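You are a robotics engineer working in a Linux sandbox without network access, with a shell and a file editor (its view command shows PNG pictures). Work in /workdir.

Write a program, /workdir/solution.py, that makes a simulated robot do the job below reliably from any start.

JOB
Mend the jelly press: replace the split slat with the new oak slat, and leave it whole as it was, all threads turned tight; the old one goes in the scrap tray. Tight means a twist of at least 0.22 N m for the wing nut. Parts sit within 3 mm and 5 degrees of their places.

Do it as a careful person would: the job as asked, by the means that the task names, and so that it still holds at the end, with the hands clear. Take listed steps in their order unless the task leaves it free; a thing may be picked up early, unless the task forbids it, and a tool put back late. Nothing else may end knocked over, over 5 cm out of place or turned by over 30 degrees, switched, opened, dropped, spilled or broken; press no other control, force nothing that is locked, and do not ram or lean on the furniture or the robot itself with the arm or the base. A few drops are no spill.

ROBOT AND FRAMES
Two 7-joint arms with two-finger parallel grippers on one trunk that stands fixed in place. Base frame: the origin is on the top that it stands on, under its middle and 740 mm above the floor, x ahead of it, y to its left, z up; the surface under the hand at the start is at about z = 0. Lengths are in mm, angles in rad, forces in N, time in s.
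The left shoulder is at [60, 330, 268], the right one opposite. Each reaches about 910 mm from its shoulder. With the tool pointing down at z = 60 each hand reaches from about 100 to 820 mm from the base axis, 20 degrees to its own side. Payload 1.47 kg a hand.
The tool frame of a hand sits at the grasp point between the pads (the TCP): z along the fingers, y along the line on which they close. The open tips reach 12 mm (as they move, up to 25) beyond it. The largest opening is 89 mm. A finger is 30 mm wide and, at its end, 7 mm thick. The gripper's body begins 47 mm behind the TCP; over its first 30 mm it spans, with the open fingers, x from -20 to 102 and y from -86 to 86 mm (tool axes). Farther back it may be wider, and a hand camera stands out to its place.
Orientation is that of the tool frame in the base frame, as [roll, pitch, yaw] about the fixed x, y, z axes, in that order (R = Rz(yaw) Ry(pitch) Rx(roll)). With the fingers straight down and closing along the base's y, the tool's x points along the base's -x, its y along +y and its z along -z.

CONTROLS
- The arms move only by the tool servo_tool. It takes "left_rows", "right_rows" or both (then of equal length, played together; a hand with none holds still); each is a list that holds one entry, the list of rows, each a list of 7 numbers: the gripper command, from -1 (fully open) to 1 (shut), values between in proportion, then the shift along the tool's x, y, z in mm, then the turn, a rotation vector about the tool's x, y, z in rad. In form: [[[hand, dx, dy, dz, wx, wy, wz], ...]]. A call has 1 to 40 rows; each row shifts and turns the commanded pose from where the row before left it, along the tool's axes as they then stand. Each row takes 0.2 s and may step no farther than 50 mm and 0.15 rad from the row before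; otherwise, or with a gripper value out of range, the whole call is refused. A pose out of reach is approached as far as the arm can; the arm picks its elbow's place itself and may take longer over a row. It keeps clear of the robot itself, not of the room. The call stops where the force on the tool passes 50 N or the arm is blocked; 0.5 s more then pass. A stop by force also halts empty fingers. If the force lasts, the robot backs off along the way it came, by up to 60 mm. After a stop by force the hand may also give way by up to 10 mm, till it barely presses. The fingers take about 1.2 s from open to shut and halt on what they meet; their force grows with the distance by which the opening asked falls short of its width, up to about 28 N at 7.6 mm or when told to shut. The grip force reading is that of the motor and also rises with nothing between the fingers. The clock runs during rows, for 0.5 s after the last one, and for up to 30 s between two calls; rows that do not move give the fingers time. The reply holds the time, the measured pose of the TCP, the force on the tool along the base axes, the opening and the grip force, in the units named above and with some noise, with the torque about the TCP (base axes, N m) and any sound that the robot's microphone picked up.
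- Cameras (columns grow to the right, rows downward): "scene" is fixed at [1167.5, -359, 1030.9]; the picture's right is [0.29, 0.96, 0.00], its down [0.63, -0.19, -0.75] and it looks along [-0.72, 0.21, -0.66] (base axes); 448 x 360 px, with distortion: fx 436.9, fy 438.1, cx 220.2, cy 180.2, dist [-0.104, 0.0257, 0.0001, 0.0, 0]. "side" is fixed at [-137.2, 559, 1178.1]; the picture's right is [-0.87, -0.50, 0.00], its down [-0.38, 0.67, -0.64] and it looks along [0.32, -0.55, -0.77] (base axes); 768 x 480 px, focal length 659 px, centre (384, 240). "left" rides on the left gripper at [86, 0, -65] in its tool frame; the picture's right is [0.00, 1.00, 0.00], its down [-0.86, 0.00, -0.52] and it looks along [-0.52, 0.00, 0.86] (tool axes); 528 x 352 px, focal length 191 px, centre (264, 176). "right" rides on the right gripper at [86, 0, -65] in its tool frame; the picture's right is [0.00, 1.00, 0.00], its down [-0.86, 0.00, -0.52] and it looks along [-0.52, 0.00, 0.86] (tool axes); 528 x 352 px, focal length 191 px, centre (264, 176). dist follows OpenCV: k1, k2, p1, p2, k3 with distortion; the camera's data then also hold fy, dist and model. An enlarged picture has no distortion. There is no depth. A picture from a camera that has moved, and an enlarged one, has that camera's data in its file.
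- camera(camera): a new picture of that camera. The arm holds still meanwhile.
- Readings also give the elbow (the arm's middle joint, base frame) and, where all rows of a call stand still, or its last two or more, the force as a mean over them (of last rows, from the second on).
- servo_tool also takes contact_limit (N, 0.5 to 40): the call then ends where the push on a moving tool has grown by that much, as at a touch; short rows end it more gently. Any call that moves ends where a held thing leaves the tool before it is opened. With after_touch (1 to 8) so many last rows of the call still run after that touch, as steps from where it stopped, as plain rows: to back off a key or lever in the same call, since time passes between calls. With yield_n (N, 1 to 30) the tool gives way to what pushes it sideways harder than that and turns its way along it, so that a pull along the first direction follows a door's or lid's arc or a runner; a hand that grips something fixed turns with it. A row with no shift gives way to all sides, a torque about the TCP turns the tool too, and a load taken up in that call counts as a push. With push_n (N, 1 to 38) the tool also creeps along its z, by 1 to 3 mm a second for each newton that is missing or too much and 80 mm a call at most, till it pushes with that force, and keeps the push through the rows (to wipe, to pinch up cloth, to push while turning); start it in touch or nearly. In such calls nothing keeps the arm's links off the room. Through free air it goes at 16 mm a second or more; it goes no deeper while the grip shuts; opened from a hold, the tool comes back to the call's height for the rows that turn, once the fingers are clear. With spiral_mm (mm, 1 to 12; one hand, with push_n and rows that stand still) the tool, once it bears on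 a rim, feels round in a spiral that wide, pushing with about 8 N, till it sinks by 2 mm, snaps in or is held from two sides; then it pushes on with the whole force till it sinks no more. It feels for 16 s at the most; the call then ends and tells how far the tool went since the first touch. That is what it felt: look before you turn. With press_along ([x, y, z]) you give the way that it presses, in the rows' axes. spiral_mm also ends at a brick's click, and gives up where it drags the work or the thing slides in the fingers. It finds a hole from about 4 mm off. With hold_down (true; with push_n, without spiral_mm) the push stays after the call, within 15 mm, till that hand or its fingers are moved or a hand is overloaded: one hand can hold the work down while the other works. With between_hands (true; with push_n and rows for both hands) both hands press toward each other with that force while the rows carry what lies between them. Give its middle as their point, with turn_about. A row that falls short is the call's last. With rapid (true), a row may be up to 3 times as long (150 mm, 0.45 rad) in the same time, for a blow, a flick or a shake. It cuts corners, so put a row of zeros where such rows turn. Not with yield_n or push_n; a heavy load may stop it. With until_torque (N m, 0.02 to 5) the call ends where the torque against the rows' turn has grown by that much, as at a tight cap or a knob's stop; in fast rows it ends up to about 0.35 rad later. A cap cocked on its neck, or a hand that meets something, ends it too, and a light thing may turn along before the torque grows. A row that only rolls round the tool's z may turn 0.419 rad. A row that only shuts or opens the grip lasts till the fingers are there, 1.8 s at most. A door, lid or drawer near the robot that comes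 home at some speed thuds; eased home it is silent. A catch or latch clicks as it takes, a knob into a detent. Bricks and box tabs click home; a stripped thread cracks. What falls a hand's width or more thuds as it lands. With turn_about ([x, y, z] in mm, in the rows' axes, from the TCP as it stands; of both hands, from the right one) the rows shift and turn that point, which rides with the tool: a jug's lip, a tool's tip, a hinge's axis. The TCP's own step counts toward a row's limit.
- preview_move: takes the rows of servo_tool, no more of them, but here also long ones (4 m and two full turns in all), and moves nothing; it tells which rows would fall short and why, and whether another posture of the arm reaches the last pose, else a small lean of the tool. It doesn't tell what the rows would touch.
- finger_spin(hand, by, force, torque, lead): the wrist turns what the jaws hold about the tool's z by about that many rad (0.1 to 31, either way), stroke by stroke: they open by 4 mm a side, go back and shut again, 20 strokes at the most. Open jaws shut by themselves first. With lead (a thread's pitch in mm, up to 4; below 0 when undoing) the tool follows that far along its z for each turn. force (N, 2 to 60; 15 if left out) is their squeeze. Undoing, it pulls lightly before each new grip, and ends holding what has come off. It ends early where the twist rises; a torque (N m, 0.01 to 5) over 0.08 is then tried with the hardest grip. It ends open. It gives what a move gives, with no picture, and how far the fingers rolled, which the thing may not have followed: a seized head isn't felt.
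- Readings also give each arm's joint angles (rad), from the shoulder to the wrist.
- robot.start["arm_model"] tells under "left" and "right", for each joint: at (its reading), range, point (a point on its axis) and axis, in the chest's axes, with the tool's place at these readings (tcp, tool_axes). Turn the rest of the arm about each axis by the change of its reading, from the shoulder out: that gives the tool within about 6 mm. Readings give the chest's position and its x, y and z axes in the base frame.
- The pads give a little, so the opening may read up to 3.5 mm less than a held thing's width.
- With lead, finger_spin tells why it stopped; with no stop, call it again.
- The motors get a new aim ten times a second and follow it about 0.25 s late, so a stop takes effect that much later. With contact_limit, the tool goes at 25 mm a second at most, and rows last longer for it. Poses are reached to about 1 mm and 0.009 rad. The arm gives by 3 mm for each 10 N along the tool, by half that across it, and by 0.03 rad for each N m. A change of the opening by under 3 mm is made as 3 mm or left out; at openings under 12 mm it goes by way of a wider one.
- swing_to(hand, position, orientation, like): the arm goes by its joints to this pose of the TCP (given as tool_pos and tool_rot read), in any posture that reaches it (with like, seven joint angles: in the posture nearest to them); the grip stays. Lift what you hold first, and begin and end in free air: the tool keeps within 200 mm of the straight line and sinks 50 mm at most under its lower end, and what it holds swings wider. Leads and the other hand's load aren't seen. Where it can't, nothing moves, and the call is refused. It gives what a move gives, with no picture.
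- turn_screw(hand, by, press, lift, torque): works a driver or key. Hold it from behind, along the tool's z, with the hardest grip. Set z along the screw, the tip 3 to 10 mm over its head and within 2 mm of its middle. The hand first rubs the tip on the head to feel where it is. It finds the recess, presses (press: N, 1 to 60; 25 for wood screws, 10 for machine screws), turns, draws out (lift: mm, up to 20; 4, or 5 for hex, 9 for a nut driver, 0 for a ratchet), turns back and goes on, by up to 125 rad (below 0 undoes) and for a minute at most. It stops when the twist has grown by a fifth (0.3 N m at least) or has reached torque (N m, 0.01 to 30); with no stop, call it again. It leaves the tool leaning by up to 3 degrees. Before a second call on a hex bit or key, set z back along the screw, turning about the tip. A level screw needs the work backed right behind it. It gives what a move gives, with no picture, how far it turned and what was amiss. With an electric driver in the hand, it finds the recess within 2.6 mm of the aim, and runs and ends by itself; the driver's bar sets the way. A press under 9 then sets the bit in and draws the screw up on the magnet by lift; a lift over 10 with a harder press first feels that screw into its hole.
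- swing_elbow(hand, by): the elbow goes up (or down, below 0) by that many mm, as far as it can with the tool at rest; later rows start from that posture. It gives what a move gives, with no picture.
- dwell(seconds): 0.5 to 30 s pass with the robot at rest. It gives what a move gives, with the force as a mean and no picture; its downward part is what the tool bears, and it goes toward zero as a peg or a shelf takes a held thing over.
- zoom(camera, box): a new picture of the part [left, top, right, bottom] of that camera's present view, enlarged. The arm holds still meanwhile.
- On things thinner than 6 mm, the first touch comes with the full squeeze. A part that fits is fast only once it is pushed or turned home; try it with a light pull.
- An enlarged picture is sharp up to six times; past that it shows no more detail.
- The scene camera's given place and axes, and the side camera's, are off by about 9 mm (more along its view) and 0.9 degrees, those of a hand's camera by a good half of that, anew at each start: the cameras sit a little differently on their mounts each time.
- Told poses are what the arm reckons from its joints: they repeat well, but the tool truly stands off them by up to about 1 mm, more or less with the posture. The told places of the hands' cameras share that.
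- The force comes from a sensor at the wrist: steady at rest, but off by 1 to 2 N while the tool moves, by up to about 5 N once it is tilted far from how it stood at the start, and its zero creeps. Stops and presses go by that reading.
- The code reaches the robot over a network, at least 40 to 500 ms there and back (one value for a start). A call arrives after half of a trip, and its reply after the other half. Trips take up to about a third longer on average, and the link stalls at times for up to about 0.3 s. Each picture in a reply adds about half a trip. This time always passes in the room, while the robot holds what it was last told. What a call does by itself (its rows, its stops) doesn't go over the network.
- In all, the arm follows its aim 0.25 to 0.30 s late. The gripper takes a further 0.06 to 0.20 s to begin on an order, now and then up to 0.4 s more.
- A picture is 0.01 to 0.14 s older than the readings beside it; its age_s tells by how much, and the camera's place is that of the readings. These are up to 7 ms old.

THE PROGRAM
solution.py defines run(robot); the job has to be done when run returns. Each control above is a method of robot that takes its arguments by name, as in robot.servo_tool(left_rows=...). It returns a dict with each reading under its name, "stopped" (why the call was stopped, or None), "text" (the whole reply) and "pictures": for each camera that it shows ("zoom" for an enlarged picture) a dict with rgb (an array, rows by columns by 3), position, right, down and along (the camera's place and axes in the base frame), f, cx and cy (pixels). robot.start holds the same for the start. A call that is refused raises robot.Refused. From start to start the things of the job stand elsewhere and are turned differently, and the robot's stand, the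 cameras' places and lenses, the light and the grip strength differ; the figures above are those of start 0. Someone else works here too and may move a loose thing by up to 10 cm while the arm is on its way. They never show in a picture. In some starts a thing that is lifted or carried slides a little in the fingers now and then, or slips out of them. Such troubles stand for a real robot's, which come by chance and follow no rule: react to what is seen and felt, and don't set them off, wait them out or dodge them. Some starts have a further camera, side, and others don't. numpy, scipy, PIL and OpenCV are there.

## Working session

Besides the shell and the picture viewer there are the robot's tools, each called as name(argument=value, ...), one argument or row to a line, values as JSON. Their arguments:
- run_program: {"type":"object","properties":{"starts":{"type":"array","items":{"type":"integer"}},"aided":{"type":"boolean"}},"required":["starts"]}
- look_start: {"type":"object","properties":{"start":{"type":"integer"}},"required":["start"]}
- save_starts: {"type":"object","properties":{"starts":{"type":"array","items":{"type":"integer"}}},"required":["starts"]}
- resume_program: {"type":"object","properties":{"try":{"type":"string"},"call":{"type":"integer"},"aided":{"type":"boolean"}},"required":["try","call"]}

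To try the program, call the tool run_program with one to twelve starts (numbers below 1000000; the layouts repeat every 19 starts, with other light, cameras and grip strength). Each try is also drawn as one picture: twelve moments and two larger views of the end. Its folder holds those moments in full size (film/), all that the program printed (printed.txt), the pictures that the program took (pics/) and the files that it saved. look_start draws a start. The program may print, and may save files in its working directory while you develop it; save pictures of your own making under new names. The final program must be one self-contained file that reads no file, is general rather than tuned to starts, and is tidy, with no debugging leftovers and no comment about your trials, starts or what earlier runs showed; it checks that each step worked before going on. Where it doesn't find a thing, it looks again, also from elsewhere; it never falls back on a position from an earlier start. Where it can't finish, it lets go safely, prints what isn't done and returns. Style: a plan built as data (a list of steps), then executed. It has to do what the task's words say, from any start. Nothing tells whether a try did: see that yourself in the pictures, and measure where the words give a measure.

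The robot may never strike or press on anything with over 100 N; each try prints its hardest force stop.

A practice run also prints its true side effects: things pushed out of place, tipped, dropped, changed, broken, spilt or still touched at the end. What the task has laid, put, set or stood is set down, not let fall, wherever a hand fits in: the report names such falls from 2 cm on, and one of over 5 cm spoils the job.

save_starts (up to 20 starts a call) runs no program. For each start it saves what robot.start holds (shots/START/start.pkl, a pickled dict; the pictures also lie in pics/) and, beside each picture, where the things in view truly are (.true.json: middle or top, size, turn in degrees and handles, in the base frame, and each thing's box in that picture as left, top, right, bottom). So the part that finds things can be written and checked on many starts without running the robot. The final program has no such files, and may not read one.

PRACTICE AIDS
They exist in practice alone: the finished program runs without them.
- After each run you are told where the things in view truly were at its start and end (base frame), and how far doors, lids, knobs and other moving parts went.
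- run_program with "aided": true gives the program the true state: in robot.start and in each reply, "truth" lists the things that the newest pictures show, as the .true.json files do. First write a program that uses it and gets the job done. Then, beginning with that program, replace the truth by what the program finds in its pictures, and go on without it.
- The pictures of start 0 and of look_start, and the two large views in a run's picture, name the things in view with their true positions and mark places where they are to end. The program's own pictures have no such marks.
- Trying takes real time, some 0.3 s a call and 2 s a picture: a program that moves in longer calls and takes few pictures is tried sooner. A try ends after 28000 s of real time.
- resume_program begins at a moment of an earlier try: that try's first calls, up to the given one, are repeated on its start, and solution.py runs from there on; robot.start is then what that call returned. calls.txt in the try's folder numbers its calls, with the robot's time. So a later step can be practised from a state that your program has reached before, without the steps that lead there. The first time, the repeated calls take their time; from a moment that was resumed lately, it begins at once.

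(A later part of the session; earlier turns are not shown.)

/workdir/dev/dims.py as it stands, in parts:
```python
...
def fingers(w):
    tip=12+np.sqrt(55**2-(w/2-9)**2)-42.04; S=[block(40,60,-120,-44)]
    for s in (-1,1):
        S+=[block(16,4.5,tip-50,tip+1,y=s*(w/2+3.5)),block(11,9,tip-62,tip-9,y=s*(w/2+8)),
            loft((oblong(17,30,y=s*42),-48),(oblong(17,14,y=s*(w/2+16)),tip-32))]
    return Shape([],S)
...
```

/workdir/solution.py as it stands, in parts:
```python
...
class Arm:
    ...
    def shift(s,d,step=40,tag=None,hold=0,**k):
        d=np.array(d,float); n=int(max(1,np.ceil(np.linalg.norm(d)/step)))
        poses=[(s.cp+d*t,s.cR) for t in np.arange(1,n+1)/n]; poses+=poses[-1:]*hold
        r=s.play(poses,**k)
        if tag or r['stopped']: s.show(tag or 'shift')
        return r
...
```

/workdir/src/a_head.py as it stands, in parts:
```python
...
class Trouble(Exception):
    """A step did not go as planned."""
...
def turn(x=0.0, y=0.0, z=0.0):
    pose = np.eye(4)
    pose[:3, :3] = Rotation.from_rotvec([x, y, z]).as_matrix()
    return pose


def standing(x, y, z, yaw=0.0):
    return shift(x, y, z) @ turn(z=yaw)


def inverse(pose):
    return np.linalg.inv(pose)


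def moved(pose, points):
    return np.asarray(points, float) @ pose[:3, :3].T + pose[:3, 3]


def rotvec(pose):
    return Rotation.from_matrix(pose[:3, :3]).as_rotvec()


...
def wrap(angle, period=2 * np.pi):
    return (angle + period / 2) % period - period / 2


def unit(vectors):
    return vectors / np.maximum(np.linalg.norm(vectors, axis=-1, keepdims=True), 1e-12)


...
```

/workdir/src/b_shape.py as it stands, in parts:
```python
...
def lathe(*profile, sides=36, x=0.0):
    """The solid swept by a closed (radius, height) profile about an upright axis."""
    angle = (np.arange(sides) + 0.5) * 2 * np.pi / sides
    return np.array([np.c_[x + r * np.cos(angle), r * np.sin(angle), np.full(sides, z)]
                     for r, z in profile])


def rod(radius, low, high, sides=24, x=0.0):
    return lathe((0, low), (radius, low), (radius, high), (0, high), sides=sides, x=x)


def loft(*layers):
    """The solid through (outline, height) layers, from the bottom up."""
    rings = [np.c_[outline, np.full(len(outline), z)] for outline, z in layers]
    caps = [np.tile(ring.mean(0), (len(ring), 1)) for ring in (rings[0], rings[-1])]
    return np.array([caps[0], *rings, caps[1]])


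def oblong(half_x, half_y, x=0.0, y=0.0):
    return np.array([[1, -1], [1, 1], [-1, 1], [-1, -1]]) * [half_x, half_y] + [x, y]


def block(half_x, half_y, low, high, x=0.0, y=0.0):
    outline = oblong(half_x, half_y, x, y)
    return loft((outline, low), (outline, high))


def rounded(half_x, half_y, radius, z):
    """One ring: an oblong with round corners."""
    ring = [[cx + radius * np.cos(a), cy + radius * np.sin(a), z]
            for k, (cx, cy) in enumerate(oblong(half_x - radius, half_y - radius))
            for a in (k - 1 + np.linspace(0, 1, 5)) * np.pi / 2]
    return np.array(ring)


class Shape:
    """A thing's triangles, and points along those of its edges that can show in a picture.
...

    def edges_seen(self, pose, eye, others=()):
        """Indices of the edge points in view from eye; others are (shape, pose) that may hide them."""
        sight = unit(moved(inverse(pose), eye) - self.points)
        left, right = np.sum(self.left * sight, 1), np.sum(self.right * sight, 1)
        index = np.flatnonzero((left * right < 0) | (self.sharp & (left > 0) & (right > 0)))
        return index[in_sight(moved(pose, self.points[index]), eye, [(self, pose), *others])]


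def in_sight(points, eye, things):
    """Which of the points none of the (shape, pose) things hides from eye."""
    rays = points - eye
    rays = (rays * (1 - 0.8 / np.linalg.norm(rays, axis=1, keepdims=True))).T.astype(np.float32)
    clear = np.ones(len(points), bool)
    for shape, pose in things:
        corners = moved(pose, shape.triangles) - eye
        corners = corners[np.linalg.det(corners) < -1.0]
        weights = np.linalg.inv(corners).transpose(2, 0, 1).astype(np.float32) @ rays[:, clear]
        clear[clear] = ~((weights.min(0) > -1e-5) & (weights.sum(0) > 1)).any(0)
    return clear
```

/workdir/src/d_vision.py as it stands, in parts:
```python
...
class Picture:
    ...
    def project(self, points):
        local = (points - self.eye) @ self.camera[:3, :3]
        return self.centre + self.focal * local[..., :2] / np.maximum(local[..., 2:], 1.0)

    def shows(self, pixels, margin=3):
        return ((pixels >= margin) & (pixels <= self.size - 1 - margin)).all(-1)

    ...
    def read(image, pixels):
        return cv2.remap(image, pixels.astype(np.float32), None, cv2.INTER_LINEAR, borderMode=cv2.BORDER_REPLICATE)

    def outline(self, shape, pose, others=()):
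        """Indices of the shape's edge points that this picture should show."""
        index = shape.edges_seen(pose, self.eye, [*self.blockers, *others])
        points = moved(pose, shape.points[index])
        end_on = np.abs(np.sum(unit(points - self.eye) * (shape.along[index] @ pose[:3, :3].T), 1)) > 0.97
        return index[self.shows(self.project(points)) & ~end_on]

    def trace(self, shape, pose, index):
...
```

View /workdir/pics/a.png

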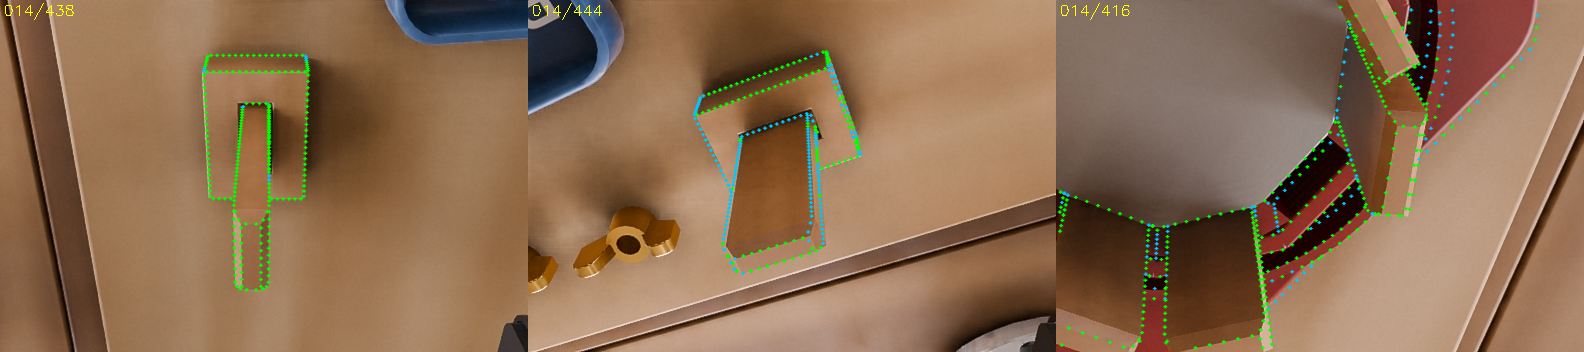

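```bash
cd /workdir; python - <<'E'
s=open('src/b_shape.py').read()
s=s.replace('''    def edges_seen(self, pose, eye, others=()):
        """Indices of the edge points in view from eye; others are (shape, pose) that may hide them."""
        sight = unit(moved(inverse(pose), eye) - self.points)
        left, right = np.sum(self.left * sight, 1), np.sum(self.right * sight, 1)
        index = np.flatnonzero((left * right < 0) | (self.sharp & (left > 0) & (right > 0)))
        return index[in_sight(moved(pose, self.points[index]), eye, [(self, pose), *others])]
''','''    @classmethod
    def joined(cls, members):
        """One rigid shape made of (shape, pose) members."""
        whole = cls.__new__(cls)
        for name in ("triangles", "points"):
            setattr(whole, name, np.concatenate([moved(pose, getattr(s, name)) for s, pose in members]))
        for name in ("along", "left", "right"):
            setattr(whole, name, np.concatenate([getattr(s, name) @ pose[:3, :3].T for s, pose in members]))
        whole.sharp = np.concatenate([shape.sharp for shape, _ in members])
        return whole

    def facing(self, eye):
        """Which edge points lie on an outline or a crease, seen from eye (in the shape's frame)."""
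        sight = unit(eye - self.points)
        left, right = np.sum(self.left * sight, 1), np.sum(self.right * sight, 1)
        end_on = np.abs(np.sum(self.along * sight, 1)) > 0.97
        return ((left * right < 0) | (self.sharp & (left > 0) & (right > 0))) & ~end_on

    def skin(self, count=300):
        """Points spread evenly over the surface."""
        a, b, c = self.triangles.transpose(1, 0, 2)
        area = np.cumsum(np.linalg.norm(np.cross(b - a, c - a), axis=1))
        pick = np.searchsorted(area, (np.arange(count) + 0.5) * area[-1] / count)
        weights = np.random.default_rng(0).dirichlet(np.ones(3), count)
        return np.einsum("nk,nki->ni", weights, self.triangles[pick])
''')
s=s.replace('''        weights = np.linalg.inv(corners).transpose(2, 0, 1).astype(np.float32) @ rays[:, clear]
        clear[clear] = ~((weights.min(0) > -1e-5) & (weights.sum(0) > 1)).any(0)
''','''        for first in range(0, len(corners), 200):
            weights = np.linalg.inv(corners[first:first + 200]).transpose(2, 0, 1).astype(np.float32) @ rays[:, clear]
            clear[clear] = ~((weights.min(0) > -1e-5) & (weights.sum(0) > 1)).any(0)
''')
open('src/b_shape.py','w').write(s)
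s=open('src/d_vision.py').read()
s=s.replace('''        index = shape.edges_seen(pose, self.eye, [*self.blockers, *others])
        points = moved(pose, shape.points[index])
        end_on = np.abs(np.sum(unit(points - self.eye) * (shape.along[index] @ pose[:3, :3].T), 1)) > 0.97
        return index[self.shows(self.project(points)) & ~end_on]
''','''        points = moved(pose, shape.points)
        index = np.flatnonzero(shape.facing(moved(inverse(pose), self.eye)) & self.shows(self.project(points)))
        return index[in_sight(points[index], self.eye, [*self.blockers, *others, (shape, pose)])]

    def colours(self, shape, pose, others=()):
        """The colours of the shape's visible surface."""
        points = moved(pose, shape.skin())
        points = points[self.shows(self.project(points))]
        points = points[in_sight(points, self.eye, [*self.blockers, *others, (shape, pose)])]
        columns, rows = np.round(self.project(points)).astype(int).T
        return self.rgb[rows, columns]
''')
open('src/d_vision.py','w').write(s)
E
cat > src/c_parts.py <<'E'
# ---------------------------------------------------------------- the parts
# Each part's origin is the middle of its underside; its x runs along its length.

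BOARD_HALF = np.array([325.0, 125.0])
BOARD_TOP = 12.0
TRAY_FLOOR = 4.0
POST_X = 87.0
THREAD_PITCH = 1.25
DOWN = np.diag([-1.0, 1.0, -1.0, 1.0])


def decagon(*profile):
    """Like lathe, with ten flat sides at the profile's radii."""
    corners = [(radius / np.cos(np.pi / 10), z) for radius, z in profile]
    return moved(turn(z=np.pi / 10), lathe(*corners, sides=10))


def base_shape():
    half = np.array([[105, -28.5], [105, 28.5], [58.5, 72], [-58.5, 72]])
    plate = np.vstack([half, -half])
    solids = [loft((plate, 0), (plate, 16)),
              lathe((66, 16), (69, 16), (69, 28), (66, 28)),
              decagon((50.5, 16), (55.4, 16), (55.4, 36), (50.5, 36)),
              decagon((0, 16), (41.6, 16), (41.6, 36), (0, 36))]
    for x in (-POST_X, POST_X):
        solids += [rod(6.9, 16, 167, 16, x), lathe((0, 190), (4, 190), (4, 192), (3.1, 193), (0, 193), sides=20, x=x)]
    return Shape(solids, [solid for x in (-POST_X, POST_X) for solid in (rod(4, 167, 190, 8, x), rod(11, 16, 28, 8, x))])


def yoke_shape():
    handle = moved(shift(z=109) @ turn(x=np.pi / 2), rod(3.9, -40, 40, 16))
    boss = lathe((0, 66), (14, 66), (12, 77), (0, 77), sides=24)
    holes = [rod(4.6, 65.9, 66.05, 16, x) for x in (-POST_X, POST_X)]
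    return Shape([block(100, 14, 54, 66), boss, rod(9, 100, 116), handle, rod(33, 0, 10, 32), *holes], [rod(6, 10, 100, 8)])


def nut_shape():
    outline = np.array([[6.4, 2.5], [18.8, 8.6], [18.8, 19.5], [17.2, 22], [10.9, 22], [6, 11.4]])
    wing = moved(turn(x=np.pi / 2), loft((outline, -2.4), (outline, 2.4)))
    hub = lathe((4.3, 0), (9, 0), (8.05, 12.2), (4.3, 12.2), sides=24)
    return Shape([hub, wing, moved(turn(z=np.pi), wing)], spacing=1.5)


def tray_shape():
    rings = [(0.2, 0.2, 0.1, 0), (57.5, 47.5, 9, 0), (59, 49, 9.5, 24.5), (57.5, 47.5, 8, 24.5),
             (56, 46, 8, TRAY_FLOOR), (0.2, 0.2, 0.1, TRAY_FLOOR)]
    return Shape([np.array([rounded(*ring) for ring in rings])], spacing=4)


def hand_shape(opening):
    """The gripper with its camera and wrist, in the tool's frame."""
    tip, pad = np.sqrt(55 ** 2 - (opening / 2 - 9) ** 2) - 30, opening / 2
    solids = [block(29, 56, -120, -45, x=8), block(18, 30, -117, -76, x=-35), rod(52, -260, -115, 12),
              block(14, 14, -92, -69, x=92)]
    for side in (-1, 1):
        solids += [block(15.5, 4, tip - 48, tip + 0.5, y=side * (pad + 3.6)),
                   block(9, 8, tip - 56, tip - 9, y=side * (pad + 8)),
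                   loft((oblong(15, 26, y=side * 36), -46), (oblong(15, 12, y=side * (pad + 16)), tip - 33))]
    return Shape([], solids)


def is_red(rgb):
    red, green, blue = rgb.T
    return (red > 1.5 * green) & (red - green > 3 * (green - blue))


def is_blue(rgb):
    return rgb.T[2] > 1.2 * rgb.T[0]


def is_brass(rgb):
    red, green, blue = rgb.T
    return (blue < 0.5 * green) & (red < 2.2 * green)


def is_oak(rgb):
    red, green, blue = rgb.T
    return (red > 1.3 * blue) & (green > 1.08 * blue) & (red < 2.2 * green)


def is_grey(rgb):
    return rgb.T[0] < 1.6 * rgb.T[2] + 5


# The tool's pose in the part's frame, the opening to come in with and the width to expect.
Grip = namedtuple("Grip", "pose opening width")
# looks: how many ways it can be turned about z and look the same (0 for any).
Kind = namedtuple("Kind", "shape colour looks grip", defaults=[None])

SLAT_SHAPE = Shape([loft((oblong(11, 4), 0), (oblong(11, 4), 76), (oblong(9.2, 2.2), 80))], spacing=2)
BOARD = Kind(Shape([block(*BOARD_HALF, 0, BOARD_TOP)], spacing=8), is_oak, 2)
BASE = Kind(base_shape(), is_red, 2)
TRAY = Kind(tray_shape(), is_blue, 2)
HOLDER = Kind(Shape([block(22, 15.8, 0, 16)], spacing=2), is_oak, 2)
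SLAT = Kind(SLAT_SHAPE, is_oak, 2, Grip(shift(z=87) @ DOWN, 20, 8))
SPLIT_SLAT = SLAT._replace(colour=is_grey)
NUT = Kind(nut_shape(), is_brass, 2, Grip(shift(z=28) @ DOWN, 46, 16.7))
YOKE = Kind(yoke_shape(), is_red, 2, Grip(shift(z=126) @ turn(z=np.pi / 2) @ DOWN, 46, 18))
HOOP = Kind(Shape([lathe((54, 0), (57, 0), (57, 17), (40, 17), (40, 12), (51, 12))], spacing=4),
            is_red, 0, Grip(shift(0, -47.2, 30) @ DOWN, 38, 19))
COLLAR = Kind(Shape([lathe((36, 0), (39, 0), (39, 7), (45, 7), (45, 10), (52, 35), (49, 35), (42, 10), (36, 10))], spacing=4),
              is_grey, 0, Grip(shift(0, -48.5, 38.5) @ turn(x=deg(11)) @ DOWN, 26, 5.3))

# Where the parts sit, in the base's frame.
SLAT_SEATS = [turn(z=k * np.pi / 5) @ shift(0, -46, 16) for k in range(10)]
HOOP_SEAT, COLLAR_SEAT, YOKE_SEAT = shift(z=84), shift(z=94), shift(z=113)
NUT_SEATS = [shift(x, 0, 179) for x in (-POST_X, POST_X)]


E
cat > src/e_arm.py <<'E'
# ---------------------------------------------------------------- the arm

SHOULDERS = {"left": np.array([60.0, 330.0]), "right": np.array([60.0, -330.0])}
FULL_OPENING = 89.0
WRIST_LIMIT = 2.9


class Dropped(Trouble):
    """The held thing has left the fingers."""


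def pointing(position, yaw, pitch=0.0):
    """A tool pose with the fingers down; at yaw 0 the camera is on the robot's side."""
    return standing(*position, yaw) @ turn(y=-pitch) @ DOWN


def split_yaw(tool):
    """A tool's orientation as a yaw and the lean that is left."""
    upright = tool @ DOWN
    yaw = np.arctan2(upright[1, 0] - upright[0, 1], upright[0, 0] + upright[1, 1])
    return yaw, rotvec(turn(z=-yaw) @ upright)


class Hand:
    """One arm: its commanded pose (aim), its readings and its moves."""

    def __init__(self, robot, side):
        self.robot, self.side = robot, side
        self.reply = robot.start
        self.aim = self.pose
        self.opening = FULL_OPENING
        self.least_width = None

    def reading(self, name):
        return np.array(self.reply[f"{self.side}_{name}"], float)

    @property
    def pose(self):
        pose = shift(*self.reading("tool_pos"))
        pose[:3, :3] = Rotation.from_euler("xyz", self.reading("tool_rot")).as_matrix()
        return pose

    @property
    def width(self):
        return float(self.reading("grip_width"))

    def bearing(self, tool):
        x, y = tool[:2, 3] - SHOULDERS[self.side]
        return np.arctan2(y, x)

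    def wrist_angle(self, tool):
        """About where the last joint stands when the tool, pointing down, has this pose."""
        return wrap(self.bearing(tool) - split_yaw(tool)[0] - np.pi)

    def reaches(self, tool):
        distance = np.linalg.norm(tool[:2, 3] - SHOULDERS[self.side])
        return 170 < distance < 780 and abs(self.wrist_angle(tool)) < WRIST_LIMIT

    def line(self, start, goal, step=45.0, swing=0.14):
        """Poses along the straight way, turning the way round that the wrist allows."""
        (yaw, lean), (last_yaw, last_lean) = split_yaw(start), split_yaw(goal)
        spin = wrap(last_yaw - yaw)
        if abs(spin) > 0.3:
            spin = self.bearing(goal) - self.wrist_angle(goal) - self.bearing(start) + self.wrist_angle(start)
        way, bend = goal[:3, 3] - start[:3, 3], last_lean - lean
        if np.linalg.norm(way) + 1000 * np.linalg.norm(np.r_[lean, last_lean]) < 1e-6:
            swing = 0.4
        count = int(np.ceil(max(np.linalg.norm(way) / step, (abs(spin) + np.linalg.norm(bend)) / swing, 1)))
        return [standing(*(start[:3, 3] + way * t), yaw + spin * t) @ turn(*(lean + bend * t)) @ DOWN
                for t in np.arange(1, count + 1) / count]

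    def rows(self, start, poses):
        steps = [inverse(a) @ b for a, b in zip([start, *poses], poses)]
        return [[1 - 2 * self.opening / FULL_OPENING, *step[:3, 3].tolist(), *rotvec(step).tolist()] for step in steps]

    def play(self, poses, **options):
        """Send the tool through the poses. Tells whether it was stopped on the way."""
        for first in range(0, len(poses), 40):
            part = poses[first:first + 40]
            self.reply = self.robot.servo_tool(**{f"{self.side}_rows": [self.rows(self.aim, part)]}, **options)
            stopped = bool(self.reply["stopped"]) or np.linalg.norm((part[-1] - self.pose)[:3, 3]) > 8
            self.aim = self.pose if stopped else part[-1]
            if self.least_width and self.width < self.least_width:
                self.least_width = None
                raise Dropped("it slipped out of the fingers")
            if stopped:
                return True
        return False

    def follow(self, poses):
        """A move through free air."""
        if self.play(poses):
            raise Trouble("the arm was held up on its way")

    def move(self, goal, step=45.0):
        self.follow(self.line(self.aim, goal, step))

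    def settle(self, goal, point=(0, 0, 0), within=0.3):
        """Move to goal and correct till the given point of the tool's frame is where it should be."""
        self.move(goal)
        for _ in range(5):
            if np.linalg.norm((moved(goal, point) - moved(self.pose, point))[:2]) < within:
                break
            error = inverse(self.aim) @ self.pose
            self.aim = self.aim @ shift(*(0.7 * error[:3, 3])) @ turn(*(0.7 * rotvec(error)))
            self.move(goal)

    def feel(self, goal, limit, step=4.0):
        """Move toward goal till the push grows by limit. Tells whether it touched something."""
        return self.play(self.line(self.aim, goal, step), contact_limit=limit)

    def roll(self, angle, rise=0.0, swing=0.4, **options):
        """Turn about the tool's own axis, anticlockwise from above, rising as it turns."""
        count = int(np.ceil(abs(angle) / swing))
        return self.play([self.aim @ shift(z=-rise * t) @ turn(z=-angle * t)
                          for t in np.arange(1, count + 1) / count], **options)

    def grip(self, opening):
        self.least_width = None
        if opening != self.opening:
            self.opening = opening
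            self.play([self.aim])

    def twist(self):
        """The torque about the vertical, at rest."""
        self.play([self.aim] * 2)
        return self.reading("ft_torque")[2]


E
cat > dev/ex14.py <<'E'
def run(robot):
    l,h=Hand(robot,'left'),Hand(robot,'right')
    l.move(pointing((200,520,450),0))
    for y in (80,-260):
        h.move(pointing((300,y,430),deg(-20) if y<0 else 0,deg(-8))); r=robot.camera(camera='right')
    T={t['name']:t for t in r['truth']}
    b=T['jelly press base']; C=np.array(b['centre'][:2])
    robot.zoom(camera='right',box=[132,40,396,216])
    h.move(pointing((*C,430),-1.5)); g=pointing((*C,320),0)
    for q in (-2.35,-.8,.8,2.35):
        h.settle(pointing((*C,320),h.bearing(g)-q-np.pi),within=1); robot.zoom(camera='right',box=[132,70,396,246])
        print(h.reading('joint angles'))
    h.move(pointing((330,-180,330),-1.5))
    if robot.start['right_tool_pos'][0]==378.9:
        for g in (pointing((346,-218,56),deg(-90),deg(-68)),pointing((346,-218,56),deg(10),deg(-68))):
            r=robot.preview_move(right_rows=[h.rows(h.aim,h.line(h.aim,g))]); print({k:v for k,v in r.items() if 'left' not in k})
E
cat src/[a-e]_*.py dev/ex14.py > solution.py; python -c "import solution"
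```

```text
(no output)
```

run_program(
  starts=[0,6,10,11,12,15,16,18],
  aided=true,
)

```text
start 0: the program ran to its end; ended at 31 s after 18 calls; force stops 0; side effects: none; picture: runs/015_start0/film.png
truly, at the start (base frame, mm): jelly press base middle [295.0, 53.0, 109.0], turned -115.0 degrees; oak slat middle [253.0, -267.0, 52.0], turned -89.0 degrees; oak slat middle [249.0, 44.0, 68.0], turned -79.0 degrees; oak slat middle [289.0, 7.0, 68.0], turned -7.0 degrees; oak slat middle [317.0, 12.0, 68.0], turned 29.0 degrees; oak slat middle [336.0, 33.0, 68.0], turned 65.0 degrees; oak slat middle [340.0, 61.0, 68.0], turned 101.0 degrees; oak slat middle [326.0, 86.0, 68.0], turned 137.0 degrees; oak slat middle [301.0, 98.0, 68.0], turned 173.0 degrees; oak slat middle [273.0, 93.0, 68.0], turned -151.0 degrees; cage hoop middle [295.0, 53.0, 104.0], turned -115.0 degrees; filling collar middle [295.0, 53.0, 123.0], turned -115.0 degrees; press yoke middle [295.0, 53.0, 183.0], turned -115.0 degrees; wing nut middle [332.0, 131.0, 202.0], turned -115.0 degrees; wing nut middle [257.0, -26.0, 202.0], turned -115.0 degrees; split slat middle [253.0, 72.0, 68.0], turned -115.0 degrees
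truly, at the end (base frame, mm): jelly press base middle [295.0, 53.0, 109.0], turned -115.0 degrees; oak slat middle [253.0, -267.0, 52.0], turned -89.0 degrees; oak slat middle [249.0, 44.0, 68.0], turned -79.0 degrees; oak slat middle [289.0, 7.0, 68.0], turned -7.0 degrees; oak slat middle [317.0, 12.0, 68.0], turned 29.0 degrees; oak slat middle [336.0, 33.0, 68.0], turned 65.0 degrees; oak slat middle [340.0, 61.0, 68.0], turned 101.0 degrees; oak slat middle [326.0, 86.0, 68.0], turned 137.0 degrees; oak slat middle [301.0, 98.0, 68.0], turned 173.0 degrees; oak slat middle [273.0, 93.0, 68.0], turned -151.0 degrees; cage hoop middle [295.0, 53.0, 104.0], turned -115.0 degrees; filling collar middle [295.0, 53.0, 123.0], turned -115.0 degrees; press yoke middle [295.0, 53.0, 183.0], turned -115.0 degrees; wing nut middle [332.0, 131.0, 202.0], turned -115.0 degrees; wing nut middle [257.0, -26.0, 202.0], turned -115.0 degrees; split slat middle [253.0, 72.0, 68.0], turned -115.0 degrees
, 'tilt': 0, 'foot_top_z': [191.0, 213.0]}, {'name': 'split slat', 'centre': [253.0, 72.0, 68.0], 'size': [22.0, 8.0, 80.0], 'yaw': -115.0, 'tilt': 0, 'foot_top_z': [28.0, 108.0]}], 'pictures': {}}
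{'stopped': None, 'text': 'every row is in reach', 'every row is in reach': '', 'truth': [{'name': 'jelly press base', 'centre': [295.0, 53.0, 109.0], 'size': [210.0, 144.0, 193.0], 'yaw': -115.0, 'tilt': 0, 'foot_top_z': [12.0, 205.0]}, {'name': 'oak slat', 'centre': [253.0, -267.0, 52.0], 'size': [22.0, 8.0, 80.0], 'yaw': -89.0, 'tilt': 0, 'foot_top_z': [12.0, 92.0]}, {'name': 'oak slat', 'centre': [249.0, 44.0, 68.0], 'size': [22.0, 8.0, 80.0], 'yaw': -79.0, 'tilt': 0, 'foot_top_z': [28.0, 108.0]}, {'name': 'oak slat', 'centre': [289.0, 7.0, 68.0], 'size': [22.0, 8.0, 80.0], 'yaw': -7.0, 'tilt': 0, 'foot_top_z': [28.0, 108.0]}, {'name': 'oak slat', 'centre': [317.0, 12.0, 68.0], 'size': [22.0, 8.0, 80.0], 'yaw': 29.0, 'tilt': 0, 'foot_top_z': [28.0, 108.0]}, {'name': 'oak slat', 'centre': [336.0, 33.0, 68.0], 'size': [22.0, 8.0, 80.0], 'yaw': 65.0, 'tilt': 0, 'foot_top_z': [28.0, 108.0]}, {'name': 'oak slat', 'centre': [340.0, 61.0, 68.0], 'size': [22.0, 8.0, 80.0], 'yaw': 101.0, 'tilt': 0, 'foot_top_z': [28.0, 108.0]}, {'name': 'oak slat', 'centre': [326.0, 86.0, 68.0], 'size': [22.0, 8.0, 80.0], 'yaw': 137.0, 'tilt': 0, 'foot_top_z': [28.0, 108.0]}, {'name': 'oak slat', 'centre': [301.0, 98.0, 68.0], 'size': [22.0, 8.0, 80.0], 'yaw': 173.0, 'tilt': 0, 'foot_top_z': [28.0, 108.0]}, {'name': 'oak slat', 'centre': [273.0, 93.0, 68.0], 'size': [22.0, 8.0, 80.0], 'yaw': -151.0, 'tilt': 0, 'foot_top_z': [28.0, 108.0]}, {'name': 'cage hoop', 'centre': [295.0, 53.0, 104.0], 'size': [114.0, 114.0, 17.0], 'yaw': -115.0, 'tilt': 0, 'foot_top_z': [96.0, 113.0]}, {'name': 'filling collar', 'centre': [295.0, 53.0, 123.0], 'size': [104.0, 101.0, 35.0], 'yaw': -115.0, 'tilt': 0, 'foot_top_z': [106.0, 141.0]}, {'name': 'press yoke', 'centre': [295.0, 53.0, 183.0], 'size': [200.0, 80.0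, 116.0], 'yaw': -115.0, 'tilt': 0, 'foot_top_z': [125.0, 241.0]}, {'name': 'wing nut', 'centre': [332.0, 131.0, 202.0], 'size': [38.0, 18.0, 22.0], 'yaw': -115.0, 'tilt': 0, 'foot_top_z': [191.0, 213.0]}, {'name': 'wing nut', 'centre': [257.0, -26.0, 202.0], 'size': [38.0, 18.0, 22.0], 'yaw': -115.0, 'tilt': 0, 'foot_top_z': [191.0, 213.0]}, {'name': 'split slat', 'centre': [253.0, 72.0, 68.0], 'size': [22.0, 8.0, 80.0], 'yaw': -115.0, 'tilt': 0, 'foot_top_z': [28.0, 108.0]}], 'pictures': {}}

start 6: the program ran to its end; ended at 30 s after 16 calls; force stops 0; side effects: none; picture: runs/015_start6/film.png
truly, at the start (base frame, mm): jelly press base middle [237.0, -73.0, 109.0], turned -87.0 degrees; oak slat middle [205.0, -235.0, 52.0], turned -90.0 degrees; oak slat middle [225.0, -117.0, 68.0], turned -15.0 degrees; oak slat middle [253.0, -116.0, 68.0], turned 21.0 degrees; oak slat middle [275.0, -98.0, 68.0], turned 57.0 degrees; oak slat middle [283.0, -70.0, 68.0], turned 93.0 degrees; oak slat middle [273.0, -44.0, 68.0], turned 129.0 degrees; oak slat middle [221.0, -30.0, 68.0], turned -159.0 degrees; oak slat middle [198.0, -47.0, 68.0], turned -123.0 degrees; cage hoop middle [237.0, -73.0, 104.0], turned -87.0 degrees; filling collar middle [237.0, -73.0, 123.0], turned -87.0 degrees; press yoke middle [237.0, -73.0, 183.0], turned -87.0 degrees; wing nut middle [233.0, 14.0, 202.0], turned -87.0 degrees; wing nut middle [241.0, -159.0, 202.0], turned -87.0 degrees; split slat middle [191.0, -75.0, 68.0], turned -87.0 degrees; scrap tray inside top [317.0, -297.0, 16.0], turned -90.0 degrees
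truly, at the end (base frame, mm): jelly press base middle [237.0, -73.0, 109.0], turned -87.0 degrees; oak slat middle [205.0, -235.0, 52.0], turned -90.0 degrees; oak slat middle [225.0, -117.0, 68.0], turned -15.0 degrees; oak slat middle [253.0, -116.0, 68.0], turned 21.0 degrees; oak slat middle [275.0, -98.0, 68.0], turned 57.0 degrees; oak slat middle [283.0, -70.0, 68.0], turned 93.0 degrees; oak slat middle [273.0, -44.0, 68.0], turned 129.0 degrees; oak slat middle [221.0, -30.0, 68.0], turned -159.0 degrees; oak slat middle [198.0, -47.0, 68.0], turned -123.0 degrees; cage hoop middle [237.0, -73.0, 104.0], turned -87.0 degrees; filling collar middle [237.0, -73.0, 123.0], turned -87.0 degrees; press yoke middle [237.0, -73.0, 183.0], turned -87.0 degrees; wing nut middle [233.0, 14.0, 202.0], turned -87.0 degrees; wing nut middle [241.0, -159.0, 202.0], turned -87.0 degrees; split slat middle [191.0, -75.0, 68.0], turned -87.0 degrees; scrap tray inside top [317.0, -297.0, 16.0], turned -90.0 degrees
[ 1.211 -0.585 -0.18   2.295 -0.103  1.424 -2.244]
[ 0.84  -0.574  0.096  2.297  0.051  1.417 -0.848]
[ 0.487 -0.616  0.351  2.288  0.202  1.445  0.586]
[ 0.093 -0.745  0.602  2.276  0.398  1.52   1.927]

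start 10: the program crashed; ended at 7 s after 2 calls; force stops 0; side effects: none; picture: runs/015_start10/film.png
truly, at the start (base frame, mm): jelly press base middle [228.0, -81.0, 109.0], turned -65.0 degrees; oak slat middle [222.0, -375.0, 52.0], turned -87.0 degrees; oak slat middle [205.0, -121.0, 68.0], turned -29.0 degrees; oak slat middle [233.0, -126.0, 68.0], turned 7.0 degrees; oak slat middle [259.0, -115.0, 68.0], turned 43.0 degrees; oak slat middle [273.0, -90.0, 68.0], turned 79.0 degrees; oak slat middle [270.0, -62.0, 68.0], turned 115.0 degrees; oak slat middle [251.0, -41.0, 68.0], turned 151.0 degrees; oak slat middle [223.0, -35.0, 68.0], turned -173.0 degrees; oak slat middle [197.0, -47.0, 68.0], turned -137.0 degrees; oak slat middle [183.0, -72.0, 68.0], turned -101.0 degrees; cage hoop middle [228.0, -81.0, 104.0], turned -65.0 degrees; filling collar middle [228.0, -81.0, 123.0], turned -65.0 degrees; press yoke middle [228.0, -81.0, 183.0], turned -65.0 degrees; wing nut middle [192.0, -2.0, 202.0], turned -65.0 degrees; wing nut middle [264.0, -160.0, 202.0], turned -65.0 degrees
truly, at the end (base frame, mm): jelly press base middle [228.0, -81.0, 109.0], turned -65.0 degrees; oak slat middle [222.0, -375.0, 52.0], turned -87.0 degrees; oak slat middle [259.0, -115.0, 68.0], turned 43.0 degrees; oak slat middle [273.0, -90.0, 68.0], turned 79.0 degrees; oak slat middle [270.0, -62.0, 68.0], turned 115.0 degrees; oak slat middle [251.0, -41.0, 68.0], turned 151.0 degrees; oak slat middle [223.0, -35.0, 68.0], turned -173.0 degrees; oak slat middle [197.0, -47.0, 68.0], turned -137.0 degrees; oak slat middle [183.0, -72.0, 68.0], turned -101.0 degrees; cage hoop middle [228.0, -81.0, 104.0], turned -65.0 degrees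; filling collar middle [228.0, -81.0, 123.0], turned -65.0 degrees; press yoke middle [228.0, -81.0, 183.0], turned -65.0 degrees; wing nut middle [192.0, -2.0, 202.0], turned -65.0 degrees; wing nut middle [264.0, -160.0, 202.0], turned -65.0 degrees; split slat middle [186.0, -100.0, 68.0], turned -65.0 degrees; scrap tray inside top [331.0, -352.0, 16.0], turned 126.0 degrees
Traceback (most recent call last):
  File "solution.py", line 616, in run
    h.move(pointing((300,y,430),deg(-20) if y<0 else 0,deg(-8))); r=robot.camera(camera='right')
    ~~~~~~^^^^^^^^^^^^^^^^^^^^^^^^^^^^^^^^^^^^^^^^^^^^^^^^^^^^^^
  File "solution.py", line 578, in move
    self.follow(self.line(self.aim, goal, step))
    ~~~~~~~~~~~^^^^^^^^^^^^^^^^^^^^^^^^^^^^^^^^^
  File "solution.py", line 575, in follow
    raise Trouble("the arm was held up on its way")
<run_path>.Trouble: the arm was held up on its way

start 11: the program ran to its end; ended at 26 s after 17 calls; force stops 0; side effects: none; picture: runs/015_start11/film.png
truly, at the start (base frame, mm): jelly press base middle [349.0, -18.0, 109.0], turned -72.0 degrees; oak slat middle [310.0, -172.0, 52.0], turned -90.0 degrees; oak slat middle [321.0, -55.0, 68.0], turned -36.0 degrees; oak slat middle [348.0, -64.0, 68.0], turned 0.0 degrees; oak slat middle [375.0, -56.0, 68.0], turned 36.0 degrees; oak slat middle [392.0, -33.0, 68.0], turned 72.0 degrees; oak slat middle [392.0, -4.0, 68.0], turned 108.0 degrees; oak slat middle [376.0, 19.0, 68.0], turned 144.0 degrees; cage hoop middle [349.0, -18.0, 104.0], turned -72.0 degrees; filling collar middle [349.0, -18.0, 123.0], turned -72.0 degrees; press yoke middle [349.0, -18.0, 183.0], turned -72.0 degrees; wing nut middle [322.0, 65.0, 202.0], turned -72.0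 degrees; wing nut middle [375.0, -101.0, 202.0], turned -72.0 degrees; split slat middle [305.0, -32.0, 68.0], turned -72.0 degrees; scrap tray inside top [422.0, -233.0, 16.0], turned -90.0 degrees; press board middle [369.0, 29.0, 14.0], turned -90.0 degrees
truly, at the end (base frame, mm): jelly press base middle [349.0, -18.0, 109.0], turned -72.0 degrees; oak slat middle [310.0, -172.0, 52.0], turned -90.0 degrees; oak slat middle [321.0, -55.0, 68.0], turned -36.0 degrees; oak slat middle [348.0, -64.0, 68.0], turned 0.0 degrees; oak slat middle [375.0, -56.0, 68.0], turned 36.0 degrees; oak slat middle [392.0, -33.0, 68.0], turned 72.0 degrees; oak slat middle [392.0, -4.0, 68.0], turned 108.0 degrees; oak slat middle [376.0, 19.0, 68.0], turned 144.0 degrees; cage hoop middle [349.0, -18.0, 104.0], turned -72.0 degrees; filling collar middle [349.0, -18.0, 123.0], turned -72.0 degrees; press yoke middle [349.0, -18.0, 183.0], turned -72.0 degrees; wing nut middle [322.0, 65.0, 202.0], turned -72.0 degrees; wing nut middle [375.0, -101.0, 202.0], turned -72.0 degrees; split slat middle [305.0, -32.0, 68.0], turned -72.0 degrees; scrap tray inside top [422.0, -233.0, 16.0], turned -90.0 degrees; scrap tray middle [422.0, -233.0, 25.0], turned -90.0 degrees
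[ 1.023 -0.187 -0.183  1.972 -0.035  1.353 -2.323]
[ 0.951 -0.182 -0.113  1.969 -0.023  1.356 -0.771]
[ 0.792 -0.187  0.03   1.977  0.003  1.347  0.801]
[ 0.724 -0.183  0.089  1.972  0.016  1.353  2.342]

start 12: the program ran to its end; ended at 28 s after 16 calls; force stops 0; side effects: none; picture: runs/015_start12/film.png
truly, at the start (base frame, mm): jelly press base middle [275.0, 24.0, 109.0], turned -76.0 degrees; oak slat middle [271.0, -263.0, 52.0], turned -85.0 degrees; oak slat middle [246.0, -11.0, 68.0], turned -40.0 degrees; oak slat middle [272.0, -22.0, 68.0], turned -4.0 degrees; oak slat middle [300.0, -15.0, 68.0], turned 32.0 degrees; oak slat middle [318.0, 7.0, 68.0], turned 68.0 degrees; oak slat middle [320.0, 35.0, 68.0], turned 104.0 degrees; oak slat middle [305.0, 59.0, 68.0], turned 140.0 degrees; oak slat middle [278.0, 70.0, 68.0], turned 176.0 degrees; oak slat middle [251.0, 63.0, 68.0], turned -148.0 degrees; oak slat middle [232.0, 41.0, 68.0], turned -112.0 degrees; cage hoop middle [275.0, 24.0, 104.0], turned -76.0 degrees; filling collar middle [275.0, 24.0, 123.0], turned -76.0 degrees; press yoke middle [275.0, 24.0, 183.0], turned -76.0 degrees; wing nut middle [254.0, 108.0, 202.0], turned -76.0 degrees; wing nut middle [296.0, -60.0, 202.0], turned -76.0 degrees
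truly, at the end (base frame, mm): jelly press base middle [275.0, 24.0, 109.0], turned -76.0 degrees; oak slat middle [271.0, -263.0, 52.0], turned -85.0 degrees; oak slat middle [246.0, -11.0, 68.0], turned -40.0 degrees; oak slat middle [300.0, -15.0, 68.0], turned 32.0 degrees; oak slat middle [318.0, 7.0, 68.0], turned 68.0 degrees; oak slat middle [320.0, 35.0, 68.0], turned 104.0 degrees; oak slat middle [305.0, 59.0, 68.0], turned 140.0 degrees; oak slat middle [278.0, 70.0, 68.0], turned 176.0 degrees; oak slat middle [251.0, 63.0, 68.0], turned -148.0 degrees; oak slat middle [232.0, 41.0, 68.0], turned -112.0 degrees; cage hoop middle [275.0, 24.0, 104.0], turned -76.0 degrees; filling collar middle [275.0, 24.0, 123.0], turned -76.0 degrees; press yoke middle [275.0, 24.0, 183.0], turned -76.0 degrees; wing nut middle [254.0, 108.0, 202.0], turned -76.0 degrees; wing nut middle [296.0, -60.0, 202.0], turned -76.0 degrees; split slat middle [230.0, 13.0, 68.0], turned -76.0 degrees
[ 1.093 -0.22  -0.061  2.007 -0.014  1.354 -2.337]
[ 0.92  -0.22   0.091  2.009  0.024  1.353 -0.822]
[ 0.738 -0.232  0.255  2.012  0.058  1.353  0.75 ]
[ 0.623 -0.239  0.356  2.011  0.084  1.356  2.281]

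start 15: the program ran to its end; ended at 28 s after 16 calls; force stops 0; side effects: none; picture: runs/015_start15/film.png
truly, at the start (base frame, mm): jelly press base middle [318.0, 62.0, 109.0], turned -143.0 degrees; oak slat middle [244.0, -305.0, 52.0], turned -91.0 degrees; oak slat middle [274.0, 76.0, 68.0], turned -107.0 degrees; oak slat middle [274.0, 47.0, 68.0], turned -71.0 degrees; oak slat middle [291.0, 24.0, 68.0], turned -35.0 degrees; oak slat middle [319.0, 16.0, 68.0], turned 1.0 degrees; oak slat middle [345.0, 25.0, 68.0], turned 37.0 degrees; oak slat middle [362.0, 49.0, 68.0], turned 73.0 degrees; oak slat middle [361.0, 77.0, 68.0], turned 109.0 degrees; oak slat middle [317.0, 108.0, 68.0], turned -179.0 degrees; cage hoop middle [318.0, 62.0, 104.0], turned -143.0 degrees; filling collar middle [318.0, 62.0, 123.0], turned -143.0 degrees; press yoke middle [318.0, 62.0, 183.0], turned -143.0 degrees; wing nut middle [387.0, 114.0, 202.0], turned -143.0 degrees; wing nut middle [248.0, 10.0, 202.0], turned -143.0 degrees; split slat middle [290.0, 99.0, 68.0], turned -143.0 degrees
truly, at the end (base frame, mm): jelly press base middle [318.0, 62.0, 109.0], turned -143.0 degrees; oak slat middle [244.0, -305.0, 52.0], turned -91.0 degrees; oak slat middle [274.0, 76.0, 68.0], turned -107.0 degrees; oak slat middle [274.0, 47.0, 68.0], turned -71.0 degrees; oak slat middle [319.0, 16.0, 68.0], turned 1.0 degrees; oak slat middle [345.0, 25.0, 68.0], turned 37.0 degrees; oak slat middle [362.0, 49.0, 68.0], turned 73.0 degrees; oak slat middle [361.0, 77.0, 68.0], turned 109.0 degrees; oak slat middle [317.0, 108.0, 68.0], turned -179.0 degrees; cage hoop middle [318.0, 62.0, 104.0], turned -143.0 degrees; filling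 collar middle [318.0, 62.0, 123.0], turned -143.0 degrees; press yoke middle [318.0, 62.0, 183.0], turned -143.0 degrees; wing nut middle [387.0, 114.0, 202.0], turned -143.0 degrees; wing nut middle [248.0, 10.0, 202.0], turned -143.0 degrees; split slat middle [290.0, 99.0, 68.0], turned -143.0 degrees; scrap tray inside top [354.0, -291.0, 16.0], turned -92.0 degrees
[ 0.723 -0.037  0.26   1.819  0.007  1.36  -2.36 ]
[ 0.684 -0.035  0.297  1.815  0.01   1.363 -0.805]
[ 0.648 -0.037  0.335  1.815  0.007  1.363  0.796]
[ 0.609 -0.042  0.372  1.82   0.012  1.358  2.339]

start 16: the program ran to its end; ended at 25 s after 16 calls; force stops 0; side effects: none; picture: runs/015_start16/film.png
truly, at the start (base frame, mm): jelly press base middle [391.0, -127.0, 109.0], turned -101.0 degrees; oak slat middle [328.0, -351.0, 52.0], turned -90.0 degrees; oak slat middle [350.0, -146.0, 68.0], turned -65.0 degrees; oak slat middle [369.0, -167.0, 68.0], turned -29.0 degrees; oak slat middle [397.0, -172.0, 68.0], turned 7.0 degrees; oak slat middle [423.0, -161.0, 68.0], turned 43.0 degrees; oak slat middle [436.0, -136.0, 68.0], turned 79.0 degrees; oak slat middle [433.0, -107.0, 68.0], turned 115.0 degrees; oak slat middle [414.0, -87.0, 68.0], turned 151.0 degrees; oak slat middle [386.0, -81.0, 68.0], turned -173.0 degrees; oak slat middle [360.0, -93.0, 68.0], turned -137.0 degrees; cage hoop middle [391.0, -127.0, 104.0], turned -101.0 degrees; filling collar middle [391.0, -127.0, 123.0], turned -101.0 degrees; press yoke middle [391.0, -127.0, 183.0], turned -101.0 degrees; wing nut middle [408.0, -41.0, 202.0], turned -101.0 degrees; wing nut middle [374.0, -212.0, 202.0], turned -101.0 degrees
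truly, at the end (base frame, mm): jelly press base middle [391.0, -127.0, 109.0], turned -101.0 degrees; oak slat middle [328.0, -351.0, 52.0], turned -90.0 degrees; oak slat middle [350.0, -146.0, 68.0], turned -65.0 degrees; oak slat middle [397.0, -172.0, 68.0], turned 7.0 degrees; oak slat middle [423.0, -161.0, 68.0], turned 43.0 degrees; oak slat middle [436.0, -136.0, 68.0], turned 79.0 degrees; oak slat middle [433.0, -107.0, 68.0], turned 115.0 degrees; oak slat middle [414.0, -87.0, 68.0], turned 151.0 degrees; oak slat middle [386.0, -81.0, 68.0], turned -173.0 degrees; oak slat middle [360.0, -93.0, 68.0], turned -137.0 degrees; cage hoop middle [391.0, -127.0, 104.0], turned -101.0 degrees; filling collar middle [391.0, -127.0, 123.0], turned -101.0 degrees; press yoke middle [391.0, -127.0, 183.0], turned -101.0 degrees; wing nut middle [408.0, -41.0, 202.0], turned -101.0 degrees; wing nut middle [374.0, -212.0, 202.0], turned -101.0 degrees; split slat middle [346.0, -118.0, 68.0], turned -101.0 degrees
[ 1.045 -0.342 -0.415  2.089 -0.143  1.367 -2.218]
[ 0.787 -0.312 -0.197  2.086 -0.068  1.365 -0.737]
[ 0.583 -0.307 -0.026  2.089 -0.012  1.36   0.812]
[ 0.393 -0.311  0.133  2.087  0.038  1.361  2.316]

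start 18: the program ran to its end; ended at 24 s after 16 calls; force stops 0; side effects: none; picture: runs/015_start18/film.png
truly, at the start (base frame, mm): jelly press base middle [350.0, 89.0, 109.0], turned -111.0 degrees; oak slat middle [296.0, -70.0, 52.0], turned -87.0 degrees; oak slat middle [306.0, 77.0, 68.0], turned -75.0 degrees; oak slat middle [321.0, 53.0, 68.0], turned -39.0 degrees; oak slat middle [347.0, 43.0, 68.0], turned -3.0 degrees; oak slat middle [375.0, 50.0, 68.0], turned 33.0 degrees; oak slat middle [393.0, 72.0, 68.0], turned 69.0 degrees; oak slat middle [395.0, 101.0, 68.0], turned 105.0 degrees; oak slat middle [379.0, 125.0, 68.0], turned 141.0 degrees; cage hoop middle [350.0, 89.0, 104.0], turned -111.0 degrees; filling collar middle [350.0, 89.0, 123.0], turned -111.0 degrees; press yoke middle [350.0, 89.0, 183.0], turned -111.0 degrees; wing nut middle [382.0, 170.0, 202.0], turned -111.0 degrees; wing nut middle [318.0, 8.0, 202.0], turned -111.0 degrees; split slat middle [307.0, 106.0, 68.0], turned -111.0 degrees; scrap tray inside top [410.0, -127.0, 16.0], turned -87.0 degrees
truly, at the end (base frame, mm): jelly press base middle [350.0, 89.0, 109.0], turned -111.0 degrees; oak slat middle [296.0, -70.0, 52.0], turned -87.0 degrees; oak slat middle [306.0, 77.0, 68.0], turned -75.0 degrees; oak slat middle [321.0, 53.0, 68.0], turned -39.0 degrees; oak slat middle [347.0, 43.0, 68.0], turned -3.0 degrees; oak slat middle [375.0, 50.0, 68.0], turned 33.0 degrees; oak slat middle [393.0, 72.0, 68.0], turned 69.0 degrees; oak slat middle [395.0, 101.0, 68.0], turned 105.0 degrees; oak slat middle [379.0, 125.0, 68.0], turned 141.0 degrees; cage hoop middle [350.0, 89.0, 104.0], turned -111.0 degrees; filling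 collar middle [350.0, 89.0, 123.0], turned -111.0 degrees; press yoke middle [350.0, 89.0, 183.0], turned -111.0 degrees; wing nut middle [382.0, 170.0, 202.0], turned -111.0 degrees; wing nut middle [318.0, 8.0, 202.0], turned -111.0 degrees; split slat middle [307.0, 106.0, 68.0], turned -111.0 degrees; scrap tray inside top [410.0, -127.0, 16.0], turned -87.0 degrees
[ 0.74   0.11   0.243  1.649 -0.028  1.391 -2.334]
[ 0.784  0.106  0.199  1.655 -0.026  1.382 -0.782]
[ 0.824  0.105  0.152  1.655 -0.016  1.381  0.815]
[ 0.866  0.105  0.106  1.655 -0.014  1.381  2.361]
```

```bash
cd /workdir; grep -o "'text': '[^']*'" runs/015_start0/printed.txt; cat > dev/ex15.py <<'E'
def run(robot):
    l,h=Hand(robot,'left'),Hand(robot,'right')
    print(h.reading('joint angles'),l.reading('joint angles'),np.degrees(rotvec(h.pose@DOWN)))
    l.move(pointing((200,520,450),0)); print(l.pose[:3,3],l.reading('elbow'),l.reading('joint angles'))
    g=pointing((300,80,430),0,deg(-8))
    print(robot.preview_move(right_rows=[h.rows(h.aim,h.line(h.aim,g))])['text'])
    h.play(h.line(h.aim,g)); print(h.reply['stopped'],h.pose[:3,3],h.reading('joint angles'))
    for g in (pointing((346,-218,56),deg(-10),deg(68)),pointing((946,-218,56),deg(-90),0),pointing((130,-118,56),deg(-90),0)):
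        print(robot.preview_move(right_rows=[h.rows(h.aim,h.line(h.aim,g))])['text'])
E
cat src/[a-e]_*.py dev/ex15.py > solution.py
```

```text
'text': 'every row is in reach'
'text': 'every row is in reach'
```

run_program(
  starts=[10],
  aided=true,
)

```text
start 10: the program ran to its end; ended at 8 s after 6 calls; force stops 0; side effects: none; picture: runs/016_start10/film.png
truly, at the start (base frame, mm): jelly press base middle [228.0, -81.0, 109.0], turned -65.0 degrees; oak slat middle [222.0, -375.0, 52.0], turned -87.0 degrees; oak slat middle [205.0, -121.0, 68.0], turned -29.0 degrees; oak slat middle [233.0, -126.0, 68.0], turned 7.0 degrees; oak slat middle [259.0, -115.0, 68.0], turned 43.0 degrees; oak slat middle [273.0, -90.0, 68.0], turned 79.0 degrees; oak slat middle [270.0, -62.0, 68.0], turned 115.0 degrees; oak slat middle [251.0, -41.0, 68.0], turned 151.0 degrees; oak slat middle [223.0, -35.0, 68.0], turned -173.0 degrees; oak slat middle [197.0, -47.0, 68.0], turned -137.0 degrees; oak slat middle [183.0, -72.0, 68.0], turned -101.0 degrees; cage hoop middle [228.0, -81.0, 104.0], turned -65.0 degrees; filling collar middle [228.0, -81.0, 123.0], turned -65.0 degrees; press yoke middle [228.0, -81.0, 183.0], turned -65.0 degrees; wing nut middle [192.0, -2.0, 202.0], turned -65.0 degrees; wing nut middle [264.0, -160.0, 202.0], turned -65.0 degrees
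truly, at the end (base frame, mm): jelly press base middle [228.0, -81.0, 109.0], turned -65.0 degrees; oak slat middle [222.0, -375.0, 52.0], turned -87.0 degrees; oak slat middle [259.0, -115.0, 68.0], turned 43.0 degrees; oak slat middle [273.0, -90.0, 68.0], turned 79.0 degrees; oak slat middle [270.0, -62.0, 68.0], turned 115.0 degrees; oak slat middle [251.0, -41.0, 68.0], turned 151.0 degrees; oak slat middle [223.0, -35.0, 68.0], turned -173.0 degrees; oak slat middle [197.0, -47.0, 68.0], turned -137.0 degrees; oak slat middle [183.0, -72.0, 68.0], turned -101.0 degrees; cage hoop middle [228.0, -81.0, 104.0], turned -65.0 degrees; filling collar middle [228.0, -81.0, 123.0], turned -65.0 degrees; press yoke middle [228.0, -81.0, 183.0], turned -65.0 degrees; wing nut middle [192.0, -2.0, 202.0], turned -65.0 degrees; wing nut middle [264.0, -160.0, 202.0], turned -65.0 degrees; split slat middle [186.0, -100.0, 68.0], turned -65.0 degrees; scrap tray inside top [331.0, -352.0, 16.0], turned 126.0 degrees
[-1.108 -0.531  0.55   1.859  0.272  1.738  2.567] [ 0.777 -0.042  0.124  1.321  0.007  1.861 -2.241] [-0.03397988 -0.11458464 -0.02337318]
[199.9 521.  451.4] [-51.  573.9 398.1] [ 1.063 -1.279 -0.431  1.843 -0.663  2.435 -2.749]
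right hand would fall short: row 11, 12 (row 11: the arm would meet the robot's body; short by 38.0 mm and 0.017 rad; another posture of the arm reaches the last pose)
None [313.2   1.2 428.9] [-1.599 -1.318  0.56   1.372  1.386  2.712  3.063]
right hand would fall short: row 2, 4, 5, 6, 7, 8, 9, 10, 11 (row 2: the arm would meet the robot's body; short by 9.0 mm and 0.035 rad; another posture of the arm reaches the last pose)
right hand would fall short: row 1, 2, 3, 4, 5, 6, 7, 8, 9, 10, 11, 12, 13, 14, 15, 16, 17, 18 (row 1: the arm would meet the robot's body; short by 32.0 mm and 0.07 rad; no clear posture reaches the last pose from here)
right hand would fall short: row 1, 2, 3, 4, 5, 6, 7, 8, 9, 10, 11, 12, 13 (row 1: the arm would meet the robot's body; short by 30.0 mm and 0.105 rad; another posture of the arm reaches the last pose)
```

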